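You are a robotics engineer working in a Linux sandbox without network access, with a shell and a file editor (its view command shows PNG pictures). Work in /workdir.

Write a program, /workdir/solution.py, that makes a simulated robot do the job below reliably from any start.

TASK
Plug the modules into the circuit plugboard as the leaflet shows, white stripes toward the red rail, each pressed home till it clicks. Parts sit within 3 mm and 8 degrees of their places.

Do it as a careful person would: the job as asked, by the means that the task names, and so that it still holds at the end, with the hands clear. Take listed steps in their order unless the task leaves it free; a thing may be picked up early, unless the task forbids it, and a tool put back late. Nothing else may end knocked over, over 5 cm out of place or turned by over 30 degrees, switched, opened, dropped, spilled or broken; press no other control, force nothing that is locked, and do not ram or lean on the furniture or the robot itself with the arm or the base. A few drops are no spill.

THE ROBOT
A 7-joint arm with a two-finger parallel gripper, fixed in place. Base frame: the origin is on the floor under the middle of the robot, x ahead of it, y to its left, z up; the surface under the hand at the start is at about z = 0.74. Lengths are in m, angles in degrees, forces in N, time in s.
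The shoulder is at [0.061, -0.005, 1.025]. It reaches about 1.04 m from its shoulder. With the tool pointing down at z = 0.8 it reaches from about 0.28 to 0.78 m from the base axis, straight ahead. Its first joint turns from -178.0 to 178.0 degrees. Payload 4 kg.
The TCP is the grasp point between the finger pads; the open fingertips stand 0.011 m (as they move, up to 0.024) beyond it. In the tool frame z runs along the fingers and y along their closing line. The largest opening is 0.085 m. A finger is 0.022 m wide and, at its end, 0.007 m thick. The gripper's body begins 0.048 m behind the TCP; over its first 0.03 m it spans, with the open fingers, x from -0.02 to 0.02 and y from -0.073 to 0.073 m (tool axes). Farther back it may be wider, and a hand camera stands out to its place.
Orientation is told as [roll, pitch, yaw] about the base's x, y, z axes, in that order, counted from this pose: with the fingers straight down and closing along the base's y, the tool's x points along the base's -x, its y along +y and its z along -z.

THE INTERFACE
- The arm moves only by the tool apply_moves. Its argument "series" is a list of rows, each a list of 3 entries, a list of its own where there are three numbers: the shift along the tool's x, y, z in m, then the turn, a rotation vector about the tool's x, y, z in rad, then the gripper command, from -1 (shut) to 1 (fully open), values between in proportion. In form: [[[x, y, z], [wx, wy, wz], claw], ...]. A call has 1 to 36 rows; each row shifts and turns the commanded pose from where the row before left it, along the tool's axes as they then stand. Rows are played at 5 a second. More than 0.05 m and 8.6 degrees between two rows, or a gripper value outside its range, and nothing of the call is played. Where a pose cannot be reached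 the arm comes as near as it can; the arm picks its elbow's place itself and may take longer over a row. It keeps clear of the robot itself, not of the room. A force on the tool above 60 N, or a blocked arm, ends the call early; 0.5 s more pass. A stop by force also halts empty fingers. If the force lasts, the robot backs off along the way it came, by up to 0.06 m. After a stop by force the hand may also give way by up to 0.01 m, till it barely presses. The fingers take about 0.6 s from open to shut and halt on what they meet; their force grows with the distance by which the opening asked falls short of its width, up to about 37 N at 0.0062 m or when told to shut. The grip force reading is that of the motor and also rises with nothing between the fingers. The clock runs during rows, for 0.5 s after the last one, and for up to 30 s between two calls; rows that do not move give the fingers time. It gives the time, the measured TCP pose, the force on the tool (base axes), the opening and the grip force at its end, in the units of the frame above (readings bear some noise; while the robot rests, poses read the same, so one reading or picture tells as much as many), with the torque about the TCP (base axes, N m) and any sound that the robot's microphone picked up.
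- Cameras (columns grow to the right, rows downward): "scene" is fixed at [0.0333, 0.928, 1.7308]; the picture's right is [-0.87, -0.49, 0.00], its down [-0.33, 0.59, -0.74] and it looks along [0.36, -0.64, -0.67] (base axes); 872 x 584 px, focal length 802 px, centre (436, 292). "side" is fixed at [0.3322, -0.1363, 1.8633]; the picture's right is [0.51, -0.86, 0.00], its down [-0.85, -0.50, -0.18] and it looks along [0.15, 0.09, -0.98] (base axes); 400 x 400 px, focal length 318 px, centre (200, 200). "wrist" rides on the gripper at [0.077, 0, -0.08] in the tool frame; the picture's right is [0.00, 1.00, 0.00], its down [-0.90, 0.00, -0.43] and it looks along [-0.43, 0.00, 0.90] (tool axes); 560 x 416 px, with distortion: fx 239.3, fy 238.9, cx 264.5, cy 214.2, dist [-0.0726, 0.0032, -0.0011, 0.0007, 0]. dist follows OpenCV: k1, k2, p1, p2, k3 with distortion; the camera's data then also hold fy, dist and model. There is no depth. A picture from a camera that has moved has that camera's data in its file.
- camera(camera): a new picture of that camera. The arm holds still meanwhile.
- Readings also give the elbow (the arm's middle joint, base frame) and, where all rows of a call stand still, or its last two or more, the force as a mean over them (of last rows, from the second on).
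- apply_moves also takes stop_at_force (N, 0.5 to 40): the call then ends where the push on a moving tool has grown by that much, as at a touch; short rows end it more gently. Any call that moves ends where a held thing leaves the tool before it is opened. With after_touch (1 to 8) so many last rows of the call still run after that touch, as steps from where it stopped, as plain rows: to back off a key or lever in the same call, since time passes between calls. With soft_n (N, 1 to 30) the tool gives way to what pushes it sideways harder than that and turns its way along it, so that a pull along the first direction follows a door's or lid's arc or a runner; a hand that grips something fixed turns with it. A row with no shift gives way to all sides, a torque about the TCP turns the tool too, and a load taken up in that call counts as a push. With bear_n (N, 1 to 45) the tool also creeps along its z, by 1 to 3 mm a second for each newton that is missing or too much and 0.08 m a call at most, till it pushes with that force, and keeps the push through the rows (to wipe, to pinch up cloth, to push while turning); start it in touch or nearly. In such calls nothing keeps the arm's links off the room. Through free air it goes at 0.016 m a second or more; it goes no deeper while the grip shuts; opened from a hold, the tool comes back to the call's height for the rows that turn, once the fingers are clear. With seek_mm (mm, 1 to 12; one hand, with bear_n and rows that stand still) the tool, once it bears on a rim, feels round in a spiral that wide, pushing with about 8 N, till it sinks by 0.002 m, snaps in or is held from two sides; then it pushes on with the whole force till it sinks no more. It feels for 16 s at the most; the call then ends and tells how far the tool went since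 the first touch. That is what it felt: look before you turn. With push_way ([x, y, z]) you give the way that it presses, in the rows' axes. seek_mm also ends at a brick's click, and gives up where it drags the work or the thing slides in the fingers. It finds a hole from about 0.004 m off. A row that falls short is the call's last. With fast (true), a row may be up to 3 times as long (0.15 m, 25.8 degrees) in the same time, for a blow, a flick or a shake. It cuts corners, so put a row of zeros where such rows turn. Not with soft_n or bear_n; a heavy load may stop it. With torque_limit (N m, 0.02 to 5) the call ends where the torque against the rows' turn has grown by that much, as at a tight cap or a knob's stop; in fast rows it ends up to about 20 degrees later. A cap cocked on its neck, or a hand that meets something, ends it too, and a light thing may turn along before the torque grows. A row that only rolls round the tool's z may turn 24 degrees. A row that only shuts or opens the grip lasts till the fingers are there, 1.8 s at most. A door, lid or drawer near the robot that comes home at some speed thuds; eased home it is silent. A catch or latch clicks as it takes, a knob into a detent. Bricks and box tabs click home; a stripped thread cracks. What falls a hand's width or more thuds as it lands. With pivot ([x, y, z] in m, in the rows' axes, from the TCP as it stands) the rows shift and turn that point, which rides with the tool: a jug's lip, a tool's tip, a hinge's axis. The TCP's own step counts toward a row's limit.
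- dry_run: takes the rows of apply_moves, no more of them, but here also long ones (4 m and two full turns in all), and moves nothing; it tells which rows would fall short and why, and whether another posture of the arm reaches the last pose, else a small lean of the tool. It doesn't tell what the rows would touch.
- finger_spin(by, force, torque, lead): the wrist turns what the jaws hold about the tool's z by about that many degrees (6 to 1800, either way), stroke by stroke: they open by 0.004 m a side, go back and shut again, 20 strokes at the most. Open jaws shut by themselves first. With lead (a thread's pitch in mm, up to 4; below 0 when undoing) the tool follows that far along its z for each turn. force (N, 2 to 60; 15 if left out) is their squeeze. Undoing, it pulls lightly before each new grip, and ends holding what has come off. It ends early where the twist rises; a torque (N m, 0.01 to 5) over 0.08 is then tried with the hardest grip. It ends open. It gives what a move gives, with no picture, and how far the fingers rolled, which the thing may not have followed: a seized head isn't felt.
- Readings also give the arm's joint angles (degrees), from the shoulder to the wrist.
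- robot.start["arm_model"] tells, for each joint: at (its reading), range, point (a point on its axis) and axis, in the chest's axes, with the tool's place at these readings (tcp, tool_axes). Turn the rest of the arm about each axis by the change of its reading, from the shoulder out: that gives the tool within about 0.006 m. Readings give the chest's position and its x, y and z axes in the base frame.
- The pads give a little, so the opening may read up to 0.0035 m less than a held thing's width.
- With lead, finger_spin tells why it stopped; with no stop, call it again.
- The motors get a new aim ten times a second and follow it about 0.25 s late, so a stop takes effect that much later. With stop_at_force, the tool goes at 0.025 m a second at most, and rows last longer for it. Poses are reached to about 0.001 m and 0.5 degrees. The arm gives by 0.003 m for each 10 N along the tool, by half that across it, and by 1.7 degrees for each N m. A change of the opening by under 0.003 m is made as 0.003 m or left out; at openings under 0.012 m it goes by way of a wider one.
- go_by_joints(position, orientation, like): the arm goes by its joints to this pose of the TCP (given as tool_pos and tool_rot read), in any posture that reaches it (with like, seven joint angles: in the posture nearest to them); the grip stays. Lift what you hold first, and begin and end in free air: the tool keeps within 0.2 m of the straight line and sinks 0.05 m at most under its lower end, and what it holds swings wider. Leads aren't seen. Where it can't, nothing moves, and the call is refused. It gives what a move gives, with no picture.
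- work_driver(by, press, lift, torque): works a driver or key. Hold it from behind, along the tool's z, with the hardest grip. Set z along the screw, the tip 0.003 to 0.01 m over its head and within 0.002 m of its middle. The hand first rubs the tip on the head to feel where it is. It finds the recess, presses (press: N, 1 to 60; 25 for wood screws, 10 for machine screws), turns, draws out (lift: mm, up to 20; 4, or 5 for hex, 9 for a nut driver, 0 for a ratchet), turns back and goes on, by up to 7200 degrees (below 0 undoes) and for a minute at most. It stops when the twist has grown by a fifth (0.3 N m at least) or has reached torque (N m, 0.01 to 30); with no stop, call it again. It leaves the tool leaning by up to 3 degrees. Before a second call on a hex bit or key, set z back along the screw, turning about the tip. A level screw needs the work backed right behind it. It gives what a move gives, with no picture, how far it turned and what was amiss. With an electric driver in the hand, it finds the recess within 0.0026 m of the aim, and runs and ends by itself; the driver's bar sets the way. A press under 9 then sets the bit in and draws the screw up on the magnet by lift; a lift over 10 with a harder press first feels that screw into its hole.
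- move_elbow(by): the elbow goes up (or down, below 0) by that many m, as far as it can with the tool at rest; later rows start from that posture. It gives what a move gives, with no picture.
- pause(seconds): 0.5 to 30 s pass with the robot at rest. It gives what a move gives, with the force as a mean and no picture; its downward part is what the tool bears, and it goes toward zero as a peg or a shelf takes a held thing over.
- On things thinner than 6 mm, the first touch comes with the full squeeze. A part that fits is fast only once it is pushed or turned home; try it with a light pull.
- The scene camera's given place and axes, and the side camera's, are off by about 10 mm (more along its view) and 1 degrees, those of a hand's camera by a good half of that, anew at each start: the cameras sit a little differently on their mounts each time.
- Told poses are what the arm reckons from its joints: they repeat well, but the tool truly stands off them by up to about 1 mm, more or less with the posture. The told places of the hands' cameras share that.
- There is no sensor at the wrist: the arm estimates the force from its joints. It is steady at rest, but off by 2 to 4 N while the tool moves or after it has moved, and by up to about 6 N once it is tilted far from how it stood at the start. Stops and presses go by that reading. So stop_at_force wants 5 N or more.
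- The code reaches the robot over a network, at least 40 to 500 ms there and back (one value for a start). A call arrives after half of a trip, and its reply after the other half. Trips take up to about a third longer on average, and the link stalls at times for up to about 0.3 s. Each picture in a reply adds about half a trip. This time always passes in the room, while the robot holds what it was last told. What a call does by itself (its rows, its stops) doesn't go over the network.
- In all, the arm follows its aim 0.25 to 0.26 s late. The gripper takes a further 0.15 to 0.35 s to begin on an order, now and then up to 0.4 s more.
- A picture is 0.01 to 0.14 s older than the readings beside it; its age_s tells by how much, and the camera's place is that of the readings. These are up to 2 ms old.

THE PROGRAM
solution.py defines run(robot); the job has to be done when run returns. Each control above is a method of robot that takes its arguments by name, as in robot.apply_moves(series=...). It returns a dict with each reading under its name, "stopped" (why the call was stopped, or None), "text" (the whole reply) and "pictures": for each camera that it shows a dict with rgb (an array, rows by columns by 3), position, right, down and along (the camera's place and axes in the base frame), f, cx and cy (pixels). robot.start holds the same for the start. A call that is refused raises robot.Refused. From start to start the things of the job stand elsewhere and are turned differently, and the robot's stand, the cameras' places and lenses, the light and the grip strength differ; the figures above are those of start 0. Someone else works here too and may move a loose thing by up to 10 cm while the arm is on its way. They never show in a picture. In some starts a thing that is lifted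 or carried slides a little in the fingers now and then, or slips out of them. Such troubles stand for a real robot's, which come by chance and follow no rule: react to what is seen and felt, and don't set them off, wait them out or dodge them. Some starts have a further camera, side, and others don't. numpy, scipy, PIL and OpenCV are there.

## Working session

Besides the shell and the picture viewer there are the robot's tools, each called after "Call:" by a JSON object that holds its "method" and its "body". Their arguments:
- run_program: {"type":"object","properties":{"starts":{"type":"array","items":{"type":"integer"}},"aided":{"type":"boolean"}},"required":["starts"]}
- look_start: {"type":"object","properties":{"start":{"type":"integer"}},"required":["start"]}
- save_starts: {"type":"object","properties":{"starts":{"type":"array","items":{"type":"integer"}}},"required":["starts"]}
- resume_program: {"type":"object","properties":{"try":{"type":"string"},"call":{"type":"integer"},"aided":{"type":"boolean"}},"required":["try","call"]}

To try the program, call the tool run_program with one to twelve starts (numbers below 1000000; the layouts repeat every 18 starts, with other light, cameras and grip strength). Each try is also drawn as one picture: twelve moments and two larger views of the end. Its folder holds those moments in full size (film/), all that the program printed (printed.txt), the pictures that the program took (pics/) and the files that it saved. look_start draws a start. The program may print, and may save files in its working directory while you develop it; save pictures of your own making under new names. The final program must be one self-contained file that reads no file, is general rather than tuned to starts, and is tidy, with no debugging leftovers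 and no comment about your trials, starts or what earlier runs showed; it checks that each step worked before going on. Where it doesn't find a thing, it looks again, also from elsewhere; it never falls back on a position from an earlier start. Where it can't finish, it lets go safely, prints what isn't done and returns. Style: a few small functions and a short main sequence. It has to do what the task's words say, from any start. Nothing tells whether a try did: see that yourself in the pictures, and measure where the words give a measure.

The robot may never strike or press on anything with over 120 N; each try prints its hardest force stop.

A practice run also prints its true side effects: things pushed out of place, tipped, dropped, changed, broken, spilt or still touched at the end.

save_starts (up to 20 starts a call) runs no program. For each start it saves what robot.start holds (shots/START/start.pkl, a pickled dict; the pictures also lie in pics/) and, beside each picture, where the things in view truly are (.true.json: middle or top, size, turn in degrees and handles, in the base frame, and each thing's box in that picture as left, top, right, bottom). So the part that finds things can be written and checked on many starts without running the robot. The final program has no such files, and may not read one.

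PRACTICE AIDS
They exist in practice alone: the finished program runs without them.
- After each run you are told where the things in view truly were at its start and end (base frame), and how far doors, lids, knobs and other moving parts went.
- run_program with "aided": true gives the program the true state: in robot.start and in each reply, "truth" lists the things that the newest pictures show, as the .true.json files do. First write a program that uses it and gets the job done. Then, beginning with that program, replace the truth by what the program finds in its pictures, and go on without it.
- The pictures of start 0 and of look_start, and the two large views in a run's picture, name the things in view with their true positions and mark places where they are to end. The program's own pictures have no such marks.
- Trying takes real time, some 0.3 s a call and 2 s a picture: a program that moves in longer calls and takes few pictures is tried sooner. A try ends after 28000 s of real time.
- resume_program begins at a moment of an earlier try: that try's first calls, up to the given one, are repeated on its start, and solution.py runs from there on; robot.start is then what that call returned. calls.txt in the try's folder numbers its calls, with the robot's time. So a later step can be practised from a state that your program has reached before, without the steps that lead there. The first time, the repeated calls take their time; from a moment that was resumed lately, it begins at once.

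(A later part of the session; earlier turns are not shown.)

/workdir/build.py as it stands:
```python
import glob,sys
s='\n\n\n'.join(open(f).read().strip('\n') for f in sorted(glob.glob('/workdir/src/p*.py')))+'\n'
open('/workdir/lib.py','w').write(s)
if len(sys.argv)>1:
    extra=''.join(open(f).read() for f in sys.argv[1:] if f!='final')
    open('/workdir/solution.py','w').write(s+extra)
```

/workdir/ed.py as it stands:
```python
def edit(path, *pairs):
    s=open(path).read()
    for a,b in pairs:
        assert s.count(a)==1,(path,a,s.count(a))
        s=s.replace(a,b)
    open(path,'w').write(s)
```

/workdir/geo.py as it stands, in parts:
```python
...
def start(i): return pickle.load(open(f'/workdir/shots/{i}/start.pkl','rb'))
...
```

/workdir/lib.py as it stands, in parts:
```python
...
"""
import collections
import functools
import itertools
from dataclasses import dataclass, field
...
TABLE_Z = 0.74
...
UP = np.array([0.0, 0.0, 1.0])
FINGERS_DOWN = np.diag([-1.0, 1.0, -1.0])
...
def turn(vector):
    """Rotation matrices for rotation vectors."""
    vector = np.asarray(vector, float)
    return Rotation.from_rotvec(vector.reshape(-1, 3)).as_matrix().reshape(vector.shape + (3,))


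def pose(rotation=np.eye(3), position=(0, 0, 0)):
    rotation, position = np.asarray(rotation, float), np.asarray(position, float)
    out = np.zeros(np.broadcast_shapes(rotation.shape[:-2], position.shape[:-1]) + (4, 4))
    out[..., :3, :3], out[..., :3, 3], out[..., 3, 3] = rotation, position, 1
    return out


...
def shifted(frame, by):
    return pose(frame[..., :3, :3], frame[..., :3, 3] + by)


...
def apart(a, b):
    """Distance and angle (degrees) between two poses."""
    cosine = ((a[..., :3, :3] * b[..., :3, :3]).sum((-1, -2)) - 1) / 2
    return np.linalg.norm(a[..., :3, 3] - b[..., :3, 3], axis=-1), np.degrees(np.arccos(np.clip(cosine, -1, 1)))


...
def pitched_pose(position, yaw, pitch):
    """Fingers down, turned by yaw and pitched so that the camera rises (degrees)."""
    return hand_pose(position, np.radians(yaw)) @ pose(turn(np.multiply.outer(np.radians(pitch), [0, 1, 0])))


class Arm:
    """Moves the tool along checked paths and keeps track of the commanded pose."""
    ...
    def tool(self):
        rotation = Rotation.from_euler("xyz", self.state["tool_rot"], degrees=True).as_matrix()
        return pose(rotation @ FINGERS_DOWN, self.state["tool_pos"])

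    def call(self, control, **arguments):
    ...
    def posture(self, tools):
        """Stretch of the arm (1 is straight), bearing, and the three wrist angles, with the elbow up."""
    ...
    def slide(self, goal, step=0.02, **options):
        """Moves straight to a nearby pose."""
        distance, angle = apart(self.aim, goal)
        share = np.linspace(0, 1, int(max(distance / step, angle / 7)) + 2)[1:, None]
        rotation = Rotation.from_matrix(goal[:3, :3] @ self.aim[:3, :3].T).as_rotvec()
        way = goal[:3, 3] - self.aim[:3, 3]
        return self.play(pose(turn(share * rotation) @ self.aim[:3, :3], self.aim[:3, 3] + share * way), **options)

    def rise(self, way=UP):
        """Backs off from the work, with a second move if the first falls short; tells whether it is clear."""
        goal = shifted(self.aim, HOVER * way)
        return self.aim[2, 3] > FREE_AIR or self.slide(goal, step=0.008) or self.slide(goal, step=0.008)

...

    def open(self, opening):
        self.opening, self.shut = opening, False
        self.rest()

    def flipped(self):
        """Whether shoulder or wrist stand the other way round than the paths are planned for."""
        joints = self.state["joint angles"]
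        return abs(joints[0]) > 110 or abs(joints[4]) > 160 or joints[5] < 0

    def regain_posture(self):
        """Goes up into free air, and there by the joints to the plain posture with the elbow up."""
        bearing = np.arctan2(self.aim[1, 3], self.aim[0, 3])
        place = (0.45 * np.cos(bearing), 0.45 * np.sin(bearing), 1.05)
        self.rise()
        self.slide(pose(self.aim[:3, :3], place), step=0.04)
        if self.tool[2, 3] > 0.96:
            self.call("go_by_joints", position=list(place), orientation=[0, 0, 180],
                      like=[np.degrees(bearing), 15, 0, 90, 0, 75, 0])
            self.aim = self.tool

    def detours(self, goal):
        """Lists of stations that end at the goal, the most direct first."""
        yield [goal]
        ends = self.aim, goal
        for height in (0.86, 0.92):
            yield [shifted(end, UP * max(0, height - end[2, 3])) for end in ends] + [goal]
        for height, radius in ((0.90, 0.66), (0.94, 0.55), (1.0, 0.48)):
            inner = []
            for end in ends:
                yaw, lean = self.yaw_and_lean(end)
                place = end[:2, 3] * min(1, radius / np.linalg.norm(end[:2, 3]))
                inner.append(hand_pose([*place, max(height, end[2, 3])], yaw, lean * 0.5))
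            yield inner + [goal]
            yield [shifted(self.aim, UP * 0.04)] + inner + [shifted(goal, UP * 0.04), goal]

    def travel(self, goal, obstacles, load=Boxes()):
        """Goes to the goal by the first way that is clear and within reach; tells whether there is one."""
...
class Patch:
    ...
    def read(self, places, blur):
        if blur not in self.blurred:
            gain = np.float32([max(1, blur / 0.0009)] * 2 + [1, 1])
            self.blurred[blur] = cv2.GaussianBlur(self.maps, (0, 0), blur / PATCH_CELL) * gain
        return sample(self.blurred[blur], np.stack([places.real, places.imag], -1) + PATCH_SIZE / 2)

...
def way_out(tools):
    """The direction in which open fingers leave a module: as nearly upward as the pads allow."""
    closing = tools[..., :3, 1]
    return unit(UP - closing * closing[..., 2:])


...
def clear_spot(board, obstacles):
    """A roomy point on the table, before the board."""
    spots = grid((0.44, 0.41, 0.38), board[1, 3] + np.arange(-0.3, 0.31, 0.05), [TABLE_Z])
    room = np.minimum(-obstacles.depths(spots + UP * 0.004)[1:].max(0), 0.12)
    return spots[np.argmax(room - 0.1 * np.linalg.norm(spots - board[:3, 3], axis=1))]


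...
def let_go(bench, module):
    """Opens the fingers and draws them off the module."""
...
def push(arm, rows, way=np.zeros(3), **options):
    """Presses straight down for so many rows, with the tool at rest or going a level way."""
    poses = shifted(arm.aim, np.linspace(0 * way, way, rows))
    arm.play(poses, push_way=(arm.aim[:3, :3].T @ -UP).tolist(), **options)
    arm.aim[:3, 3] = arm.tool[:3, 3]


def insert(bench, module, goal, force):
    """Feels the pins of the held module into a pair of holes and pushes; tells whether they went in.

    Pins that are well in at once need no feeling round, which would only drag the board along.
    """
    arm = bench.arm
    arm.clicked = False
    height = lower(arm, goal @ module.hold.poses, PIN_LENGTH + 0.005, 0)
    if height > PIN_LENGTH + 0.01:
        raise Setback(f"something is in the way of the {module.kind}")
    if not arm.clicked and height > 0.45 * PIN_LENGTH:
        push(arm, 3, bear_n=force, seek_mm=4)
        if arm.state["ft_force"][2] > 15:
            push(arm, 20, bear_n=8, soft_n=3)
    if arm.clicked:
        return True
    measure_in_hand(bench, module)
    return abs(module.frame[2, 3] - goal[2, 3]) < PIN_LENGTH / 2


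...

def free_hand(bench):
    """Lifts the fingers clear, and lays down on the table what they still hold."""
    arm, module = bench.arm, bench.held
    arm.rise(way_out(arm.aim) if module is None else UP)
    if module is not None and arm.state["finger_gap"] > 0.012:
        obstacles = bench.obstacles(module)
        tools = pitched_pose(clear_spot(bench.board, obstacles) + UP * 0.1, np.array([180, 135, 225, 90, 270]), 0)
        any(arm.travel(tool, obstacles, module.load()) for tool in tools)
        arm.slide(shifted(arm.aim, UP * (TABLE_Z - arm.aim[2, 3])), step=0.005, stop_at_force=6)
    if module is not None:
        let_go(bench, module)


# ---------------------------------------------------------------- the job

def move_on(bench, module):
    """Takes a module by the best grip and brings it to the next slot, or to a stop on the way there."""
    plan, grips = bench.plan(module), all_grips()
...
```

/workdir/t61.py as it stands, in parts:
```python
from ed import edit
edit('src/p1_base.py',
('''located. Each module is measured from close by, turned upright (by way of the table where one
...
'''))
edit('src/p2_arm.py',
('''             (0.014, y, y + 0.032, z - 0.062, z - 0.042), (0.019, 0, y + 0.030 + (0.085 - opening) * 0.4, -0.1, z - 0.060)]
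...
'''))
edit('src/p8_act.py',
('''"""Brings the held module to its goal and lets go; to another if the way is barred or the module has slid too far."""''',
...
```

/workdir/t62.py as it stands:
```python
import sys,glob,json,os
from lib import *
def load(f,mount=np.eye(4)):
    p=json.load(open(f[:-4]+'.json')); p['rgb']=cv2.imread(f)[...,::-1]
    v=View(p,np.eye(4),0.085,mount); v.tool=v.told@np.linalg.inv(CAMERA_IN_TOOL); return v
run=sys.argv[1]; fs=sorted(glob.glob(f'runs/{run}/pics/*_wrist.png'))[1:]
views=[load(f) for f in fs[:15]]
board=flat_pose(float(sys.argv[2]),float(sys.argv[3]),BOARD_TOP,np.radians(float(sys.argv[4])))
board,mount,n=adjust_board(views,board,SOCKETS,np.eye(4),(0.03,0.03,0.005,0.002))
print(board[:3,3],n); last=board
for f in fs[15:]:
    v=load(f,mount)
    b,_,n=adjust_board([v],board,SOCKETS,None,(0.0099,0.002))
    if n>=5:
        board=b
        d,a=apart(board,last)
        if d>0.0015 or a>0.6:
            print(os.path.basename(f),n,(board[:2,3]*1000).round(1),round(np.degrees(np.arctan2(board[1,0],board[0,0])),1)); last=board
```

View /workdir/runs/036_start720008/film.png

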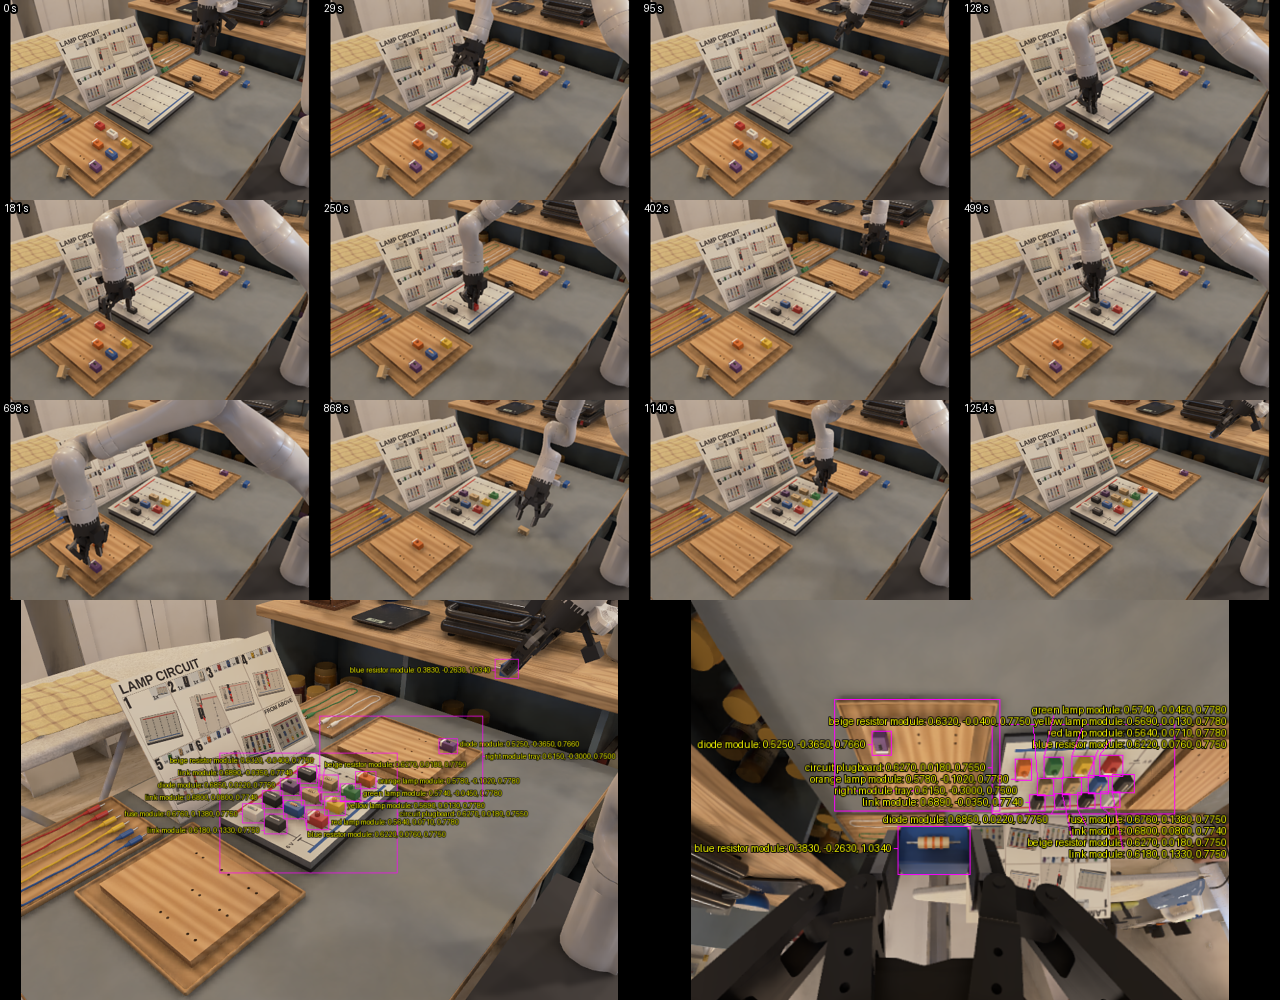

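```bash
cd /workdir && tail -75 runs/036_start720008/calls.txt | cut -c1-60 | tr '\n' ';'; echo; python3 t62.py 036_start720008 0.647 0.023 -87; cat mkresume.py | head -30; python3 - <<'E'
import pickle
s=pickle.load(open('shots/8/start.pkl','rb'))
print(s['arm_model'], s['joint angles'])
E
```

```text
552 1122.8 s camera;553 1124.8 s apply_moves;554 1127.2 s apply_moves;555 1140.4 s apply_moves;556 1142.2 s apply_moves;557 1144.1 s apply_moves;558 1144.5 s dry_run;559 1146.5 s apply_moves;560 1146.9 s camera;561 1147.5 s dry_run;562 1150.4 s apply_moves;563 1150.8 s camera;564 1152.0 s dry_run;565 1154.7 s apply_moves;566 1155.0 s camera;567 1155.6 s dry_run;568 1157.7 s apply_moves;569 1158.2 s camera;570 1159.4 s dry_run;571 1166.3 s apply_moves;572 1166.6 s camera;573 1168.7 s apply_moves;574 1169.1 s dry_run;575 1175.2 s apply_moves;576 1175.6 s camera;577 1176.2 s dry_run;578 1178.3 s apply_moves;579 1178.7 s camera;580 1179.3 s dry_run;581 1181.3 s apply_moves;582 1181.7 s camera;583 1182.2 s dry_run;584 1184.4 s apply_moves;585 1184.8 s camera;586 1185.3 s dry_run;587 1187.6 s apply_moves;588 1188.0 s camera;589 1188.5 s dry_run;590 1190.4 s apply_moves;591 1190.8 s camera;592 1191.3 s dry_run;593 1193.5 s apply_moves;594 1194.0 s camera;595 1194.5 s dry_run;596 1196.7 s apply_moves;597 1197.0 s camera;598 1197.6 s dry_run;599 1199.7 s apply_moves;600 1200.2 s camera;601 1200.7 s dry_run;602 1202.9 s apply_moves;603 1203.4 s camera;604 1212.8 s dry_run;605 1215.5 s apply_moves;606 1215.9 s camera;607 1216.5 s dry_run;608 1219.5 s apply_moves;609 1219.9 s camera;610 1221.2 s dry_run;611 1229.0 s apply_moves;612 1229.4 s camera;613 1231.8 s apply_moves;614 1234.3 s apply_moves;615 1236.2 s apply_moves;616 1238.2 s apply_moves;617 1240.3 s apply_moves;618 1241.7 s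 apply_moves;619 1243.2 s apply_moves;620 1244.8 s apply_moves;621 1246.3 s apply_moves;622 1247.8 s apply_moves;623 1249.4 s apply_moves;624 1250.8 s apply_moves;625 1252.3 s apply_moves;626 1253.8 s apply_moves;
[0.64723843 0.02401563 0.76965002] 208
159_wrist.png 16 [644.1  22.3] -86.3
164_wrist.png 22 [639.   23.5] -85.6
169_wrist.png 15 [636.   22.1] -84.8
183_wrist.png 18 [634.2  21.6] -84.4
237_wrist.png 8 [635.8  20.6] -84.6
260_wrist.png 5 [634.2  21.4] -84.6
444_wrist.png 9 [634.   19.9] -84.5
490_wrist.png 5 [629.   20.1] -84.8
505_wrist.png 6 [627.8  21. ] -84.2
572_wrist.png 6 [626.5  18.4] -85.4
# usage: mkresume.py RUN CALL PLUGGED 'code'  -> solution.py that restores the bench and runs the code
import sys,pickle,subprocess,numpy as np
name,call,plugged,code=sys.argv[1],int(sys.argv[2]),int(sys.argv[3]),sys.argv[4]
ev=pickle.load(open(f'runs/{name}/events.pkl','rb'))
s=[e for e in ev if e[0]=='survey' and e[1]<=call][-1]
state=dict(board=s[3],mount=s[4],white=s[5],frames=s[6],halves=s[7],holes=s[8],loose=s[9])
import lib as L
done=sum(1 for _ in range(0))
txt=repr({k:(v.tolist() if hasattr(v,'tolist') else [(a,b.tolist()) for a,b in v]) for k,v in state.items()})
open('cache/resume_tail.py','w').write(f'''
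def _run(robot):
    S={txt}
    bench=Bench(robot); A=np.array
    bench.board,bench.mount,bench.white,bench.holes=A(S['board']),A(S['mount']),np.float32(S['white']),A(S['holes']).reshape(-1,4,4)
    bench.fixtures=Boxes(A(S['frames']),A(S['halves'])); bench.loose=[Module(k,A(f)) for k,f in S['loose']]; bench.todo=CIRCUIT[{plugged}:]; bench.surveys=1
    bench.arm.opening=robot.start['finger_gap']
'''+''.join('    '+l+'\n' for l in code.split('\n')))
subprocess.run(['python3','build.py','devlog.py','cache/resume_tail.py'])
{'at': [-0.6, 12.84, 20.75, 88.4, -4.55, 79.65, -158.26], 'range': [[-175.0, 175.0], [-126.0, 126.0], [-175.0, 175.0], [2.0, 145.0], [-175.0, 175.0], [-117.0, 117.0], [-175.0, 175.0]], 'point': [[0.06, 0.0, -0.1284], [0.0599, -0.0054, 0.0], [0.1066, -0.0122, 0.2051], [0.1556, -0.0068, 0.4097], [0.3484, -0.0767, 0.3716], [0.4452, -0.115, 0.3525], [0.4451, -0.1149, 0.185]], 'axis': [[0.0, 0.0, 1.0], [0.0105, 0.9999, 0.0], [-0.2222, 0.0023, -0.975], [0.3552, 0.9315, -0.0787], [-0.9138, 0.3638, 0.1805], [0.3697, 0.9291, -0.0008], [0.001, 0.0004, 1.0]], 'slides': [False, False, False, False, False, False, False], 'tcp': [0.445, -0.115, 0.043], 'tool_axes': [[-1.0, -0.0008, 0.001], [-0.0008, 1.0, -0.0004], [-0.001, -0.0004, -1.0]]} [-0.6, 12.8, 20.8, 88.4, -4.5, 79.6, -158.3]
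```

```bash
cd /workdir && cat > t64.py <<'E'
import glob,os,cv2,sys,json,numpy as np
r='runs/'+sys.argv[1]; names=sys.argv[2:]
calls=[l.split() for l in open(r+'/calls.txt')]
fs=sorted(glob.glob(r+'/pics/*_wrist.png'))[1:]
k=0;t0=0;seg=[]
for c in calls:
    t=float(c[1])
    if c[3]=='camera':
        n=os.path.basename(fs[k])[:3]
        if n in names or (not names and max(seg,default=0)>10): print(n,'call',c[0],seg,json.load(open(fs[k][:-4]+'.json'))['position'])
        seg=[];k+=1
    elif c[3]!='dry_run': seg.append(round(t-t0,1))
    t0=t
if names:
    ims=[cv2.resize(cv2.imread(f'{r}/pics/{n}_wrist.png'),None,fx=.75,fy=.75,interpolation=cv2.INTER_AREA) for n in names]
    for im,n in zip(ims,names): cv2.putText(im,n,(5,20),0,0.7,(0,0,255),2)
    while len(ims)%3: ims.append(ims[0]*0)
    cv2.imwrite('v/a.png',np.vstack([np.hstack(ims[i:i+3]) for i in range(0,len(ims),3)]))
E
python3 t64.py 036_start720008; ls runs/036_start720008/pics | grep png | sed 's/_wrist.png//' | awk '$1>135 && $1<200' | tr '\n' ' '
cat > cache/probe_tail.py <<'E'


def run(robot):
    np.set_printoptions(suppress=True, precision=3, linewidth=200)
    arm = Arm(robot)
    print(arm.state['joint angles'], arm.state['tool_pos'], arm.state['tool_rot'], arm.state.get('elbow'), np.round(arm.posture(arm.tool), 2), arm.flipped())
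E
python3 build.py cache/probe_tail.py
```

```text
141 call 118 [2.1, 2.6, 17.5] [0.6609, 0.0789, 0.8887]
150 call 126 [1.7, 2.3, 17.5] [0.6621, 0.08, 0.8873]
159 call 134 [1.8, 2.6, 17.5] [0.6546, 0.0804, 0.8901]
169 call 143 [2.0, 2.4, 17.5] [0.6483, 0.08, 0.8876]
183 call 156 [2.0, 2.6, 18.3, 1.7, 1.9, 1.3] [0.6455, 0.0736, 0.9069]
301 call 265 [2.8, 2.1, 19.1, 2.3, 1.9, 2.0] [0.613, 0.0169, 0.9228]
441 call 399 [2.0, 2.4, 12.4, 1.8, 1.9, 2.7] [0.5823, 0.0327, 0.9081]
483 call 439 [1.9, 3.0, 17.7] [0.6421, -0.0962, 0.9006]
547 call 500 [2.0, 2.4, 17.5] [0.6942, -0.0611, 0.9165]
555 call 508 [1.8, 1.8, 17.5] [0.6895, -0.0667, 0.9159]
609 call 560 [2.0, 2.4, 13.2, 1.8, 1.9, 2.0] [0.6152, -0.1003, 0.9229]
141 145 150 154 159 164 169 174 183 186 189 192 196 
```

Call:
{"method": "resume_program", "body": {"try": "036_start720008", "call": 615}}

```text
start 720008: the program ran to its end; ended at 1236 s after 0 calls; force stops 0; side effects: ci blue41 is still touched; picture: runs/037_start720008/film.png
truly, at the start (base frame, m): circuit plugboard middle [0.647, 0.023, 0.755], turned -87.0 degrees; fuse module middle [0.604, 0.274, 0.766], turned -89.0 degrees; link module middle [0.614, -0.412, 0.757], turned 91.0 degrees; link module middle [0.598, -0.185, 0.76], turned -90.0 degrees; blue resistor module middle [0.533, 0.339, 0.766], turned -89.0 degrees; red lamp module middle [0.674, 0.275, 0.769], turned -89.0 degrees; diode module middle [0.532, 0.404, 0.766], turned -89.0 degrees; beige resistor module middle [0.481, -0.462, 0.759], turned 168.0 degrees; yellow lamp module middle [0.534, 0.274, 0.769], turned -89.0 degrees; link module middle [0.595, -0.235, 0.765], turned -90.0 degrees; beige resistor module middle [0.595, 0.475, 0.76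], turned 91.0 degrees; green lamp module middle [0.782, -0.226, 0.756], turned 0.0 degrees; diode module middle [0.525, -0.365, 0.766], turned -90.0 degrees; blue resistor module middle [0.413, -0.371, 0.751], turned -177.0 degrees; orange lamp module middle [0.603, 0.339, 0.769], turned -89.0 degrees; right module tray middle [0.615, -0.3, 0.75], turned -90.0 degrees
truly, at the end (base frame, m): circuit plugboard middle [0.627, 0.018, 0.755], turned -85.0 degrees; fuse module middle [0.676, 0.138, 0.775], turned -85.0 degrees; link module middle [0.68, 0.08, 0.774], turned -85.0 degrees; link module middle [0.689, -0.035, 0.774], turned -85.0 degrees; blue resistor module middle [0.622, 0.076, 0.775], turned 95.0 degrees; red lamp module middle [0.564, 0.071, 0.778], turned -85.0 degrees; diode module middle [0.685, 0.022, 0.775], turned -85.0 degrees; beige resistor module middle [0.627, 0.018, 0.775], turned 95.0 degrees; yellow lamp module middle [0.569, 0.013, 0.778], turned -85.0 degrees; link module middle [0.618, 0.133, 0.775], turned -85.0 degrees; beige resistor module middle [0.632, -0.04, 0.775], turned -85.0 degrees; green lamp module middle [0.574, -0.045, 0.778], turned -85.0 degrees; diode module middle [0.525, -0.365, 0.766], turned -90.0 degrees; blue resistor module middle [0.397, -0.273, 0.786], turned 120.0 degrees; orange lamp module middle [0.578, -0.102, 0.778], turned -85.0 degrees; right module tray middle [0.615, -0.3, 0.75], turned -90.0 degrees
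truly, parts that move: sandwich press switch turns from -7 (shut) to 7 (open) degrees: -7 at the start, -7 to -7 on the way, -7 at the end
[-93.9, 46.5, -49.1, 129.1, -90.3, -7.0, -27.5] [0.3788, -0.2731, 0.802] [0.1, -30.3, 1.0] [0.0321, -0.3009, 1.318] [  0.44 -59.55 -91.05  26.12 -31.98] True
```

```bash
cd /workdir && ls runs/036_start720008/pics | grep png | sed 's/_wrist.png//' | awk '$1>120 && $1<142' | tr '\n' ' '; python3 t64.py 036_start720008 141 145 150 159 164 169
```

```text
122 125 129 135 141 141 call 118 [2.1, 2.6, 17.5] [0.6609, 0.0789, 0.8887]
145 call 122 [2.3, 1.3] [0.6626, 0.0798, 0.9099]
150 call 126 [1.7, 2.3, 17.5] [0.6621, 0.08, 0.8873]
159 call 134 [1.8, 2.6, 17.5] [0.6546, 0.0804, 0.8901]
164 call 139 [2.1, 1.3, 1.3] [0.6643, 0.0832, 0.9124]
169 call 143 [2.0, 2.4, 17.5] [0.6483, 0.08, 0.8876]
```

View /workdir/v/a.png

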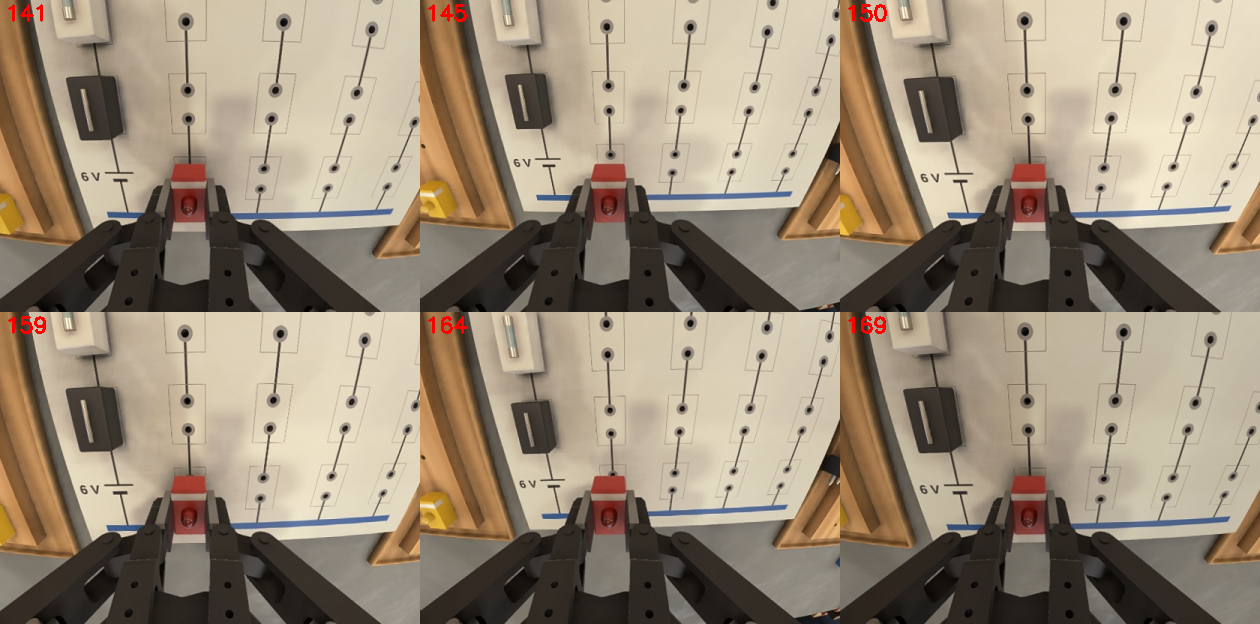

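```bash
cd /workdir && cat > cache/probe_tail.py <<'E'


def run(robot):
    np.set_printoptions(suppress=True, precision=1, linewidth=200)
    arm = Arm(robot); arm.shut = True; p0 = arm.tool[:3, 3]
    print(arm.state.get('stopped'), arm.state['ft_force'])
    for rows, n in ((12, 21), (12, 32), (20, 8)):
        push(arm, rows, bear_n=n, soft_n=3)
        print(n, (arm.tool[:3, 3] - p0) * 1000, arm.state['ft_force'], arm.clicked, arm.state['stopped'])
E
python3 build.py cache/probe_tail.py
```

```text
(no output)
```

Call:
{"method": "resume_program", "body": {"try": "036_start720008", "call": 117}}

```text
start 720008: the program ran to its end; ended at 236 s after 3 calls; force stops 0; side effects: ci red12 is still touched; picture: runs/038_start720008/film.png
truly, at the start (base frame, m): circuit plugboard middle [0.647, 0.023, 0.755], turned -87.0 degrees; fuse module middle [0.604, 0.274, 0.766], turned -89.0 degrees; link module middle [0.614, -0.412, 0.757], turned 91.0 degrees; link module middle [0.598, -0.185, 0.76], turned -90.0 degrees; blue resistor module middle [0.533, 0.339, 0.766], turned -89.0 degrees; red lamp module middle [0.674, 0.275, 0.769], turned -89.0 degrees; diode module middle [0.532, 0.404, 0.766], turned -89.0 degrees; beige resistor module middle [0.481, -0.462, 0.759], turned 168.0 degrees; yellow lamp module middle [0.534, 0.274, 0.769], turned -89.0 degrees; link module middle [0.595, -0.235, 0.765], turned -90.0 degrees; beige resistor module middle [0.595, 0.475, 0.76], turned 91.0 degrees; green lamp module middle [0.782, -0.226, 0.756], turned 0.0 degrees; diode module middle [0.525, -0.365, 0.766], turned -90.0 degrees; blue resistor module middle [0.413, -0.371, 0.751], turned -177.0 degrees; orange lamp module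 middle [0.603, 0.339, 0.769], turned -89.0 degrees; right module tray middle [0.615, -0.3, 0.75], turned -90.0 degrees
truly, at the end (base frame, m): circuit plugboard middle [0.647, 0.023, 0.755], turned -87.0 degrees; fuse module middle [0.7, 0.142, 0.775], turned -87.0 degrees; link module middle [0.614, -0.412, 0.757], turned 91.0 degrees; link module middle [0.598, -0.185, 0.76], turned -90.0 degrees; blue resistor module middle [0.533, 0.339, 0.766], turned -89.0 degrees; red lamp module middle [0.587, 0.078, 0.779], turned -87.0 degrees; diode module middle [0.532, 0.404, 0.766], turned -89.0 degrees; beige resistor module middle [0.481, -0.462, 0.759], turned 168.0 degrees; yellow lamp module middle [0.534, 0.274, 0.769], turned -89.0 degrees; link module middle [0.642, 0.139, 0.775], turned -87.0 degrees; beige resistor module middle [0.595, 0.475, 0.76], turned 91.0 degrees; green lamp module middle [0.782, -0.226, 0.756], turned 0.0 degrees; diode module middle [0.525, -0.365, 0.766], turned -90.0 degrees; blue resistor module middle [0.413, -0.371, 0.751], turned -177.0 degrees; orange lamp module middle [0.603, 0.339, 0.769], turned -89.0 degrees; left module tray middle [0.623, 0.34, 0.75], turned -89.0 degrees
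None [-0.2, 1.3, 6.9]
21 [ 0.2 -0.2 -4.6] [-2.1, 0.8, 20.8] False None
32 [ 0.1  0.2 -9.8] [-3.4, 0.2, 32.9] True None
8 [-0.2  0.1 -9.7] [2.0, -0.6, 7.7] True None
```

Call:
{"method": "resume_program", "body": {"try": "036_start720008", "call": 133}}

```text
start 720008: the program ran to its end; ended at 289 s after 3 calls; force stops 0; side effects: ci red12 is still touched; picture: runs/039_start720008/film.png
truly, at the start (base frame, m): circuit plugboard middle [0.647, 0.023, 0.755], turned -87.0 degrees; fuse module middle [0.604, 0.274, 0.766], turned -89.0 degrees; link module middle [0.614, -0.412, 0.757], turned 91.0 degrees; link module middle [0.598, -0.185, 0.76], turned -90.0 degrees; blue resistor module middle [0.533, 0.339, 0.766], turned -89.0 degrees; red lamp module middle [0.674, 0.275, 0.769], turned -89.0 degrees; diode module middle [0.532, 0.404, 0.766], turned -89.0 degrees; beige resistor module middle [0.481, -0.462, 0.759], turned 168.0 degrees; yellow lamp module middle [0.534, 0.274, 0.769], turned -89.0 degrees; link module middle [0.595, -0.235, 0.765], turned -90.0 degrees; beige resistor module middle [0.595, 0.475, 0.76], turned 91.0 degrees; green lamp module middle [0.782, -0.226, 0.756], turned 0.0 degrees; diode module middle [0.525, -0.365, 0.766], turned -90.0 degrees; blue resistor module middle [0.413, -0.371, 0.751], turned -177.0 degrees; orange lamp module middle [0.603, 0.339, 0.769], turned -89.0 degrees; right module tray middle [0.615, -0.3, 0.75], turned -90.0 degrees
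truly, at the end (base frame, m): circuit plugboard middle [0.644, 0.021, 0.755], turned -86.0 degrees; fuse module middle [0.695, 0.141, 0.775], turned -86.0 degrees; link module middle [0.614, -0.412, 0.757], turned 91.0 degrees; link module middle [0.598, -0.185, 0.76], turned -90.0 degrees; blue resistor module middle [0.533, 0.339, 0.766], turned -89.0 degrees; red lamp module middle [0.582, 0.075, 0.778], turned -87.0 degrees; diode module middle [0.532, 0.404, 0.766], turned -89.0 degrees; beige resistor module middle [0.481, -0.462, 0.759], turned 168.0 degrees; yellow lamp module middle [0.534, 0.274, 0.769], turned -89.0 degrees; link module middle [0.637, 0.137, 0.775], turned -86.0 degrees; beige resistor module middle [0.595, 0.475, 0.76], turned 91.0 degrees; green lamp module middle [0.782, -0.226, 0.756], turned 0.0 degrees; diode module middle [0.525, -0.365, 0.766], turned -90.0 degrees; blue resistor module middle [0.413, -0.371, 0.751], turned -177.0 degrees; orange lamp module middle [0.603, 0.339, 0.769], turned -89.0 degrees; left module tray middle [0.623, 0.34, 0.75], turned -89.0 degrees
None [10.9, -2.9, 7.0]
21 [ 1.9 -0.1 -5.7] [0.5, -1.7, 19.9] False None
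32 [  1.6  -0.4 -10.9] [-0.8, -2.0, 31.0] True None
8 [  1.6  -0.4 -10.9] [1.9, -0.4, 7.2] True None
```

```bash
cd /workdir && cp -r src src_bak8 && python3 - <<'E'
from ed import edit
edit('src/p1_base.py',("import collections\n","import collections\nimport contextlib\n"))
s=open('src/p2_arm.py').read()
a=s.index("    def regain_posture(self):"); b=s.index("    def detours(self, goal):")
s=s[:a]+'''    def tool_at(self, joints):
        """The tool's pose at these joint angles."""
        model = self.robot.start["arm_model"]
        tool = pose(np.transpose(model["tool_axes"]), model["tcp"])
        changes = np.radians(np.subtract(joints, model["at"]))[:, None] * model["axis"]
        for change, point in zip(changes[::-1], np.array(model["point"])[::-1]):
            tool = pose(turn(change), point) @ shifted(tool, -point)
        return shifted(tool, self.robot.start["chest position"])

    def go_by_joints(self, joints):
        tool = self.tool_at(joints)
        angles = Rotation.from_matrix(tool[:3, :3] @ FINGERS_DOWN).as_euler("xyz", degrees=True)
        self.call("go_by_joints", position=tool[:3, 3].tolist(), orientation=angles.tolist(), like=joints.tolist())
        self.aim = self.tool

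    def regain_posture(self):
        """Goes up into free air, and there by the joints to the plain posture with the elbow up, as far as it can.

        A flipped wrist swings the tool too wide for one move, so it goes in short legs where these stay in free air.
        """
        plain = np.array([np.degrees(np.arctan2(self.aim[1, 3], self.aim[0, 3])) / 2, 12, 0, 90, 0, 78, 0])
        place = self.tool_at(plain)[:3, 3] + self.links[2] * (UP + self.aim[:3, 2])
        self.rise()
        self.slide(pose(self.aim[:3, :3], place), step=0.04)
        if self.tool[2, 3] < 0.96:
            return
        legs = np.linspace(self.state["joint angles"], plain, 8)[1:]
        x, y, z = np.transpose([self.tool_at(joints)[:3, 3] for joints in legs])
        for joints in legs if ((x > 0.25) & (abs(y) < 0.45) & (z > 0.96)).all() else [plain]:
            with contextlib.suppress(Setback):
                self.go_by_joints(joints)

'''+s[b:]
open('src/p2_arm.py','w').write(s)
edit('src/p2_arm.py',('''    def open(self, opening):''','''    def holds_something(self):
        return self.shut and self.state["finger_gap"] > 0.012

    def open(self, opening):'''))
s=open('src/p8_act.py').read()
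a=s.index("def free_hand(bench):"); b=s.index("# ---------------------------------------------------------------- the job")
s=s[:a]+'''def free_hand(bench):
    """Lifts the fingers clear and lays down what they still hold: on the clear table, failing that right below."""
    arm, module = bench.arm, bench.held
    arm.rise(way_out(arm.aim) if module is None else UP)
    if module is None:
        return
    if arm.holds_something():
        obstacles = bench.obstacles(module)
        tools = pitched_pose(clear_spot(bench.board, obstacles) + UP * 0.1, np.array([180, 135, 225, 90, 270]), 0)
        with contextlib.suppress(Setback):
            any(arm.travel(tool, obstacles, module.load()) for tool in tools)
    if arm.holds_something():
        arm.slide(shifted(arm.aim, UP * (TABLE_Z - arm.aim[2, 3])), step=0.005, stop_at_force=6)
    let_go(bench, module)


'''+s[b:]
open('src/p8_act.py','w').write(s)
edit('src/p8_act.py',('''        push(arm, 3, bear_n=force, seek_mm=4)
''','''        push(arm, 3, bear_n=force, seek_mm=4)
        if not arm.state["stopped"] and not arm.clicked:
            push(arm, 16, bear_n=0.6 * force, soft_n=3)
'''),('''    Pins that are well in at once need no feeling round, which would only drag the board along.
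''','''    Pins that are well in at once need no feeling round, which would only drag the board along.
    Where feeling round finds nothing, the pins may stand in tight sockets that want a firmer push.
'''))
E
cat > cache/probe_tail.py <<'E'


def run(robot):
    np.set_printoptions(suppress=True, precision=3, linewidth=200)
    arm = Arm(robot); call = arm.call; track = []
    def logged(control, **kw):
        try: r = call(control, **kw)
        except Setback as e:
            track.append('REFUSED'); raise
        if control == 'go_by_joints': track.append('(%.2f %.2f %.2f)' % tuple(r['tool_pos']) + (r['stopped'] or ''))
        return r
    arm.call = logged
    def regain():
        track.clear(); j = np.round(arm.state['joint angles']).astype(int); t = arm.state['time_s']
        err = apart(arm.tool_at(arm.state['joint angles']), arm.tool)
        arm.regain_posture()
        print(j, '->', np.round(arm.state['joint angles']).astype(int), arm.flipped(), '%.0f s' % (arm.state['time_s'] - t), 'fk', np.round(err, 3), ' '.join(track))
    regain()
    for target in ([0, 12, 0, 90, 170, -78, 100], [-40, 20, -40, 100, -100, -20, -30], [30, 20, 20, 90, -165, -60, -150], [10, 12, 0, 90, 165, 20, 0]):
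        for j in np.linspace(arm.state['joint angles'], target, 8)[1:]:
            with contextlib.suppress(Setback): arm.go_by_joints(j)
        regain()
E
python3 build.py cache/probe_tail.py && awk 'length>120' lib.py
```

```text
(no output)
```

Call:
{"method": "run_program", "body": {"starts": [203,210]}}

```text
start 203: the program ran to its end; ended at 138 s after 68 calls; force stops 0; side effects: none; picture: runs/040_start203/film.png
truly, at the start (base frame, m): circuit plugboard middle [0.615, 0.02, 0.755], turned -90.0 degrees; fuse module middle [0.595, 0.275, 0.766], turned -90.0 degrees; link module middle [0.595, -0.3, 0.765], turned -90.0 degrees; link module middle [0.665, -0.235, 0.765], turned -90.0 degrees; blue resistor module middle [0.525, 0.34, 0.766], turned -90.0 degrees; red lamp module middle [0.665, 0.275, 0.769], turned -90.0 degrees; diode module middle [0.525, 0.405, 0.766], turned -90.0 degrees; beige resistor module middle [0.493, -0.191, 0.757], turned -76.0 degrees; yellow lamp module middle [0.525, 0.275, 0.769], turned -90.0 degrees; link module middle [0.581, -0.162, 0.752], turned 98.0 degrees; beige resistor module middle [0.781, 0.3, 0.758], turned 177.0 degrees; green lamp module middle [0.664, -0.453, 0.751], turned 16.0 degrees; diode module middle [0.525, -0.365, 0.766], turned -90.0 degrees; blue resistor module middle [0.525, -0.3, 0.766], turned -90.0 degrees; orange lamp module middle [0.546, 0.196, 0.757], turned -28.0 degrees
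truly, at the end (base frame, m): circuit plugboard middle [0.615, 0.02, 0.755], turned -90.0 degrees; fuse module middle [0.595, 0.275, 0.766], turned -90.0 degrees; link module middle [0.595, -0.3, 0.765], turned -90.0 degrees; link module middle [0.665, -0.235, 0.765], turned -90.0 degrees; blue resistor module middle [0.525, 0.34, 0.766], turned -90.0 degrees; red lamp module middle [0.665, 0.275, 0.769], turned -90.0 degrees; diode module middle [0.525, 0.405, 0.766], turned -90.0 degrees; beige resistor module middle [0.493, -0.191, 0.757], turned -76.0 degrees; yellow lamp module middle [0.525, 0.275, 0.769], turned -90.0 degrees; link module middle [0.581, -0.162, 0.752], turned 98.0 degrees; beige resistor module middle [0.781, 0.3, 0.758], turned 177.0 degrees; green lamp module middle [0.664, -0.453, 0.751], turned 16.0 degrees; diode module middle [0.525, -0.365, 0.766], turned -90.0 degrees; blue resistor module middle [0.525, -0.3, 0.766], turned -90.0 degrees; orange lamp module middle [0.546, 0.196, 0.757], turned -28.0 degrees
[125 -44  79  89  43  98 138] -> [-1 12  1 90  0 78  0] False 15 s fk [0. 0.] (0.43 -0.03 1.13) (0.40 -0.03 1.18) (0.39 -0.02 1.20) (0.39 -0.00 1.19) (0.41 0.01 1.16) (0.43 0.01 1.11) (0.45 -0.01 1.06)
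[  0  12   0  90 170 -78 100] -> [ 2 12 -2 90  0 78 -1] False 16 s fk [0.    0.028] (0.57 0.18 1.13) (0.68 0.18 1.23) (0.75 0.10 1.30) (0.75 -0.02 1.29) (0.69 -0.09 1.21) (0.58 -0.07 1.11) (0.45 0.02 1.06)
[ -39   20  -38  100 -102  -19  -28] -> [-7 12 -1 90  0 78  0] False 14 s fk [0. 0.] (0.75 -0.08 1.27) (0.76 -0.01 1.30) (0.74 0.06 1.28) (0.70 0.10 1.22) (0.63 0.10 1.14) (0.55 0.05 1.08) (0.45 -0.04 1.06)
[  29   20   18   90 -164  -60 -151] -> [ 3 12  2 90  0 78  0] False 17 s fk [0.001 0.   ] (0.64 -0.13 1.17) (0.72 -0.10 1.26) (0.76 -0.01 1.30) (0.74 0.10 1.28) (0.67 0.15 1.19) (0.56 0.12 1.10) (0.45 0.01 1.06)
[ 10  12   0  90 164  20   1] -> [ 3 12  0 90  0 78  0] False 17 s fk [0.001 0.04 ] (0.75 -0.02 1.43) (0.73 -0.10 1.42) (0.70 -0.17 1.36) (0.64 -0.20 1.27) (0.58 -0.17 1.17) (0.51 -0.09 1.09) (0.45 0.03 1.06)

start 210: the program ran to its end; ended at 127 s after 68 calls; force stops 0; side effects: none; picture: runs/040_start210/film.png
truly, at the start (base frame, m): circuit plugboard middle [0.596, 0.186, 0.755], turned -176.0 degrees; fuse module middle [0.595, 0.425, 0.766], turned -90.0 degrees; link module middle [0.743, -0.04, 0.757], turned 84.0 degrees; link module middle [0.56, -0.032, 0.756], turned 93.0 degrees; blue resistor module middle [0.433, 0.597, 0.751], turned 158.0 degrees; red lamp module middle [0.665, 0.425, 0.769], turned -90.0 degrees; diode module middle [0.525, 0.555, 0.766], turned -90.0 degrees; beige resistor module middle [0.51, -0.268, 0.756], turned 120.0 degrees; yellow lamp module middle [0.504, 0.597, 0.767], turned -92.0 degrees; link module middle [0.595, -0.085, 0.765], turned -90.0 degrees; beige resistor module middle [0.61, 0.692, 0.758], turned 14.0 degrees; green lamp module middle [0.626, -0.33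, 0.751], turned 90.0 degrees; diode module middle [0.525, -0.215, 0.766], turned -90.0 degrees; blue resistor module middle [0.525, -0.15, 0.766], turned -90.0 degrees; orange lamp module middle [0.582, 0.378, 0.767], turned 80.0 degrees; right module tray middle [0.615, -0.15, 0.75], turned -90.0 degrees
truly, at the end (base frame, m): circuit plugboard middle [0.596, 0.186, 0.755], turned -176.0 degrees; fuse module middle [0.595, 0.425, 0.766], turned -90.0 degrees; link module middle [0.743, -0.04, 0.757], turned 84.0 degrees; link module middle [0.56, -0.032, 0.756], turned 93.0 degrees; blue resistor module middle [0.433, 0.597, 0.751], turned 158.0 degrees; red lamp module middle [0.665, 0.425, 0.769], turned -90.0 degrees; diode module middle [0.525, 0.555, 0.766], turned -90.0 degrees; beige resistor module middle [0.51, -0.268, 0.756], turned 120.0 degrees; yellow lamp module middle [0.504, 0.597, 0.767], turned -92.0 degrees; link module middle [0.595, -0.085, 0.765], turned -90.0 degrees; beige resistor module middle [0.61, 0.692, 0.758], turned 14.0 degrees; green lamp module middle [0.626, -0.33, 0.751], turned 90.0 degrees; diode module middle [0.525, -0.215, 0.766], turned -90.0 degrees; blue resistor module middle [0.525, -0.15, 0.766], turned -90.0 degrees; orange lamp module middle [0.582, 0.378, 0.767], turned 80.0 degrees; right module tray middle [0.615, -0.15, 0.75], turned -90.0 degrees
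[-136  -38  -85   84  -38   98 -133] -> [-2 12  0 90  0 78  0] False 13 s fk [0.    0.006] (0.43 0.01 1.13) (0.41 0.01 1.17) REFUSED REFUSED (0.41 -0.03 1.16) (0.43 -0.03 1.11) (0.45 -0.01 1.06)
[  2  12   3  90 170 -78 100] -> [ 1 12 -3 90  1 78 -1] False 15 s fk [0.001 0.   ] (0.58 0.17 1.13) (0.68 0.18 1.23) (0.75 0.10 1.30) (0.75 -0.02 1.29) (0.69 -0.09 1.21) (0.58 -0.07 1.11) (0.45 0.02 1.06)
[ -38   20  -38  100 -101  -19  -30] -> [-7 12 -1 90  0 78  0] False 13 s fk [0. 0.] (0.75 -0.08 1.27) (0.76 -0.01 1.30) (0.74 0.06 1.28) (0.70 0.10 1.22) (0.63 0.10 1.14) (0.55 0.05 1.08) (0.45 -0.04 1.06)
[  28   20   17   90 -164  -60 -152] -> [ 4 12  3 90 -1 78  1] False 16 s fk [0.001 0.   ] (0.64 -0.13 1.17) (0.72 -0.10 1.26) (0.76 -0.01 1.31) (0.74 0.10 1.28) (0.67 0.15 1.19) (0.56 0.12 1.10) (0.45 0.01 1.06)
[  9  12  -1  90 164  20   1] -> [ 1 12 -3 90  1 78 -1] False 16 s fk [0.001 0.   ] (0.75 -0.01 1.44) (0.74 -0.10 1.42) (0.70 -0.17 1.36) (0.64 -0.20 1.27) (0.58 -0.17 1.17) (0.51 -0.09 1.09) (0.45 0.03 1.06)
```

```bash
cd /workdir && python3 - <<'E'
s=open('cache/probe_tail.py').read()
s=s[:s.index("    for target in")].replace("arm = Arm(robot);","arm = Arm(robot); arm.shut = True;")+"    print('gap', arm.state['finger_gap'])\n"
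open('cache/probe_tail.py','w').write(s)
E
python3 build.py cache/probe_tail.py
```

```text
(no output)
```

Call:
{"method": "resume_program", "body": {"try": "036_start720008", "call": 615}}

```text
start 720008: the program ran to its end; ended at 1256 s after 9 calls; force stops 0; side effects: ci blue41 is still touched; picture: runs/041_start720008/film.png
truly, at the start (base frame, m): circuit plugboard middle [0.647, 0.023, 0.755], turned -87.0 degrees; fuse module middle [0.604, 0.274, 0.766], turned -89.0 degrees; link module middle [0.614, -0.412, 0.757], turned 91.0 degrees; link module middle [0.598, -0.185, 0.76], turned -90.0 degrees; blue resistor module middle [0.533, 0.339, 0.766], turned -89.0 degrees; red lamp module middle [0.674, 0.275, 0.769], turned -89.0 degrees; diode module middle [0.532, 0.404, 0.766], turned -89.0 degrees; beige resistor module middle [0.481, -0.462, 0.759], turned 168.0 degrees; yellow lamp module middle [0.534, 0.274, 0.769], turned -89.0 degrees; link module middle [0.595, -0.235, 0.765], turned -90.0 degrees; beige resistor module middle [0.595, 0.475, 0.76], turned 91.0 degrees; green lamp module middle [0.782, -0.226, 0.756], turned 0.0 degrees; diode module middle [0.525, -0.365, 0.766], turned -90.0 degrees; blue resistor module middle [0.413, -0.371, 0.751], turned -177.0 degrees; orange lamp module middle [0.603, 0.339, 0.769], turned -89.0 degrees; right module tray middle [0.615, -0.3, 0.75], turned -90.0 degrees
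truly, at the end (base frame, m): circuit plugboard middle [0.627, 0.018, 0.755], turned -85.0 degrees; fuse module middle [0.676, 0.138, 0.775], turned -85.0 degrees; link module middle [0.68, 0.08, 0.774], turned -85.0 degrees; link module middle [0.689, -0.035, 0.774], turned -85.0 degrees; blue resistor module middle [0.622, 0.076, 0.775], turned 95.0 degrees; red lamp module middle [0.564, 0.071, 0.778], turned -85.0 degrees; diode module middle [0.685, 0.022, 0.775], turned -85.0 degrees; beige resistor module middle [0.627, 0.018, 0.775], turned 95.0 degrees; yellow lamp module middle [0.569, 0.013, 0.778], turned -85.0 degrees; link module middle [0.618, 0.133, 0.775], turned -85.0 degrees; beige resistor module middle [0.632, -0.04, 0.775], turned -85.0 degrees; green lamp module middle [0.574, -0.045, 0.778], turned -85.0 degrees; diode module middle [0.525, -0.365, 0.766], turned -90.0 degrees; blue resistor module middle [0.429, -0.119, 1.039], turned 162.0 degrees; orange lamp module middle [0.578, -0.102, 0.778], turned -85.0 degrees; right module tray middle [0.615, -0.3, 0.75], turned -90.0 degrees
[-94  46 -49 129 -90  -7 -28] -> [-20  12  -2  90   0  78   0] False 20 s fk [0.001 0.   ] (0.69 -0.17 1.16) (0.75 -0.15 1.22) (0.77 -0.09 1.25) (0.75 -0.01 1.22) (0.68 0.01 1.15) (0.57 -0.03 1.08) (0.44 -0.12 1.06)
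gap 0.038
```

```bash
cd /workdir && python3 build.py devlog.py && python3 -m py_compile solution.py && cp -r src src_bak9
```

```text
(no output)
```

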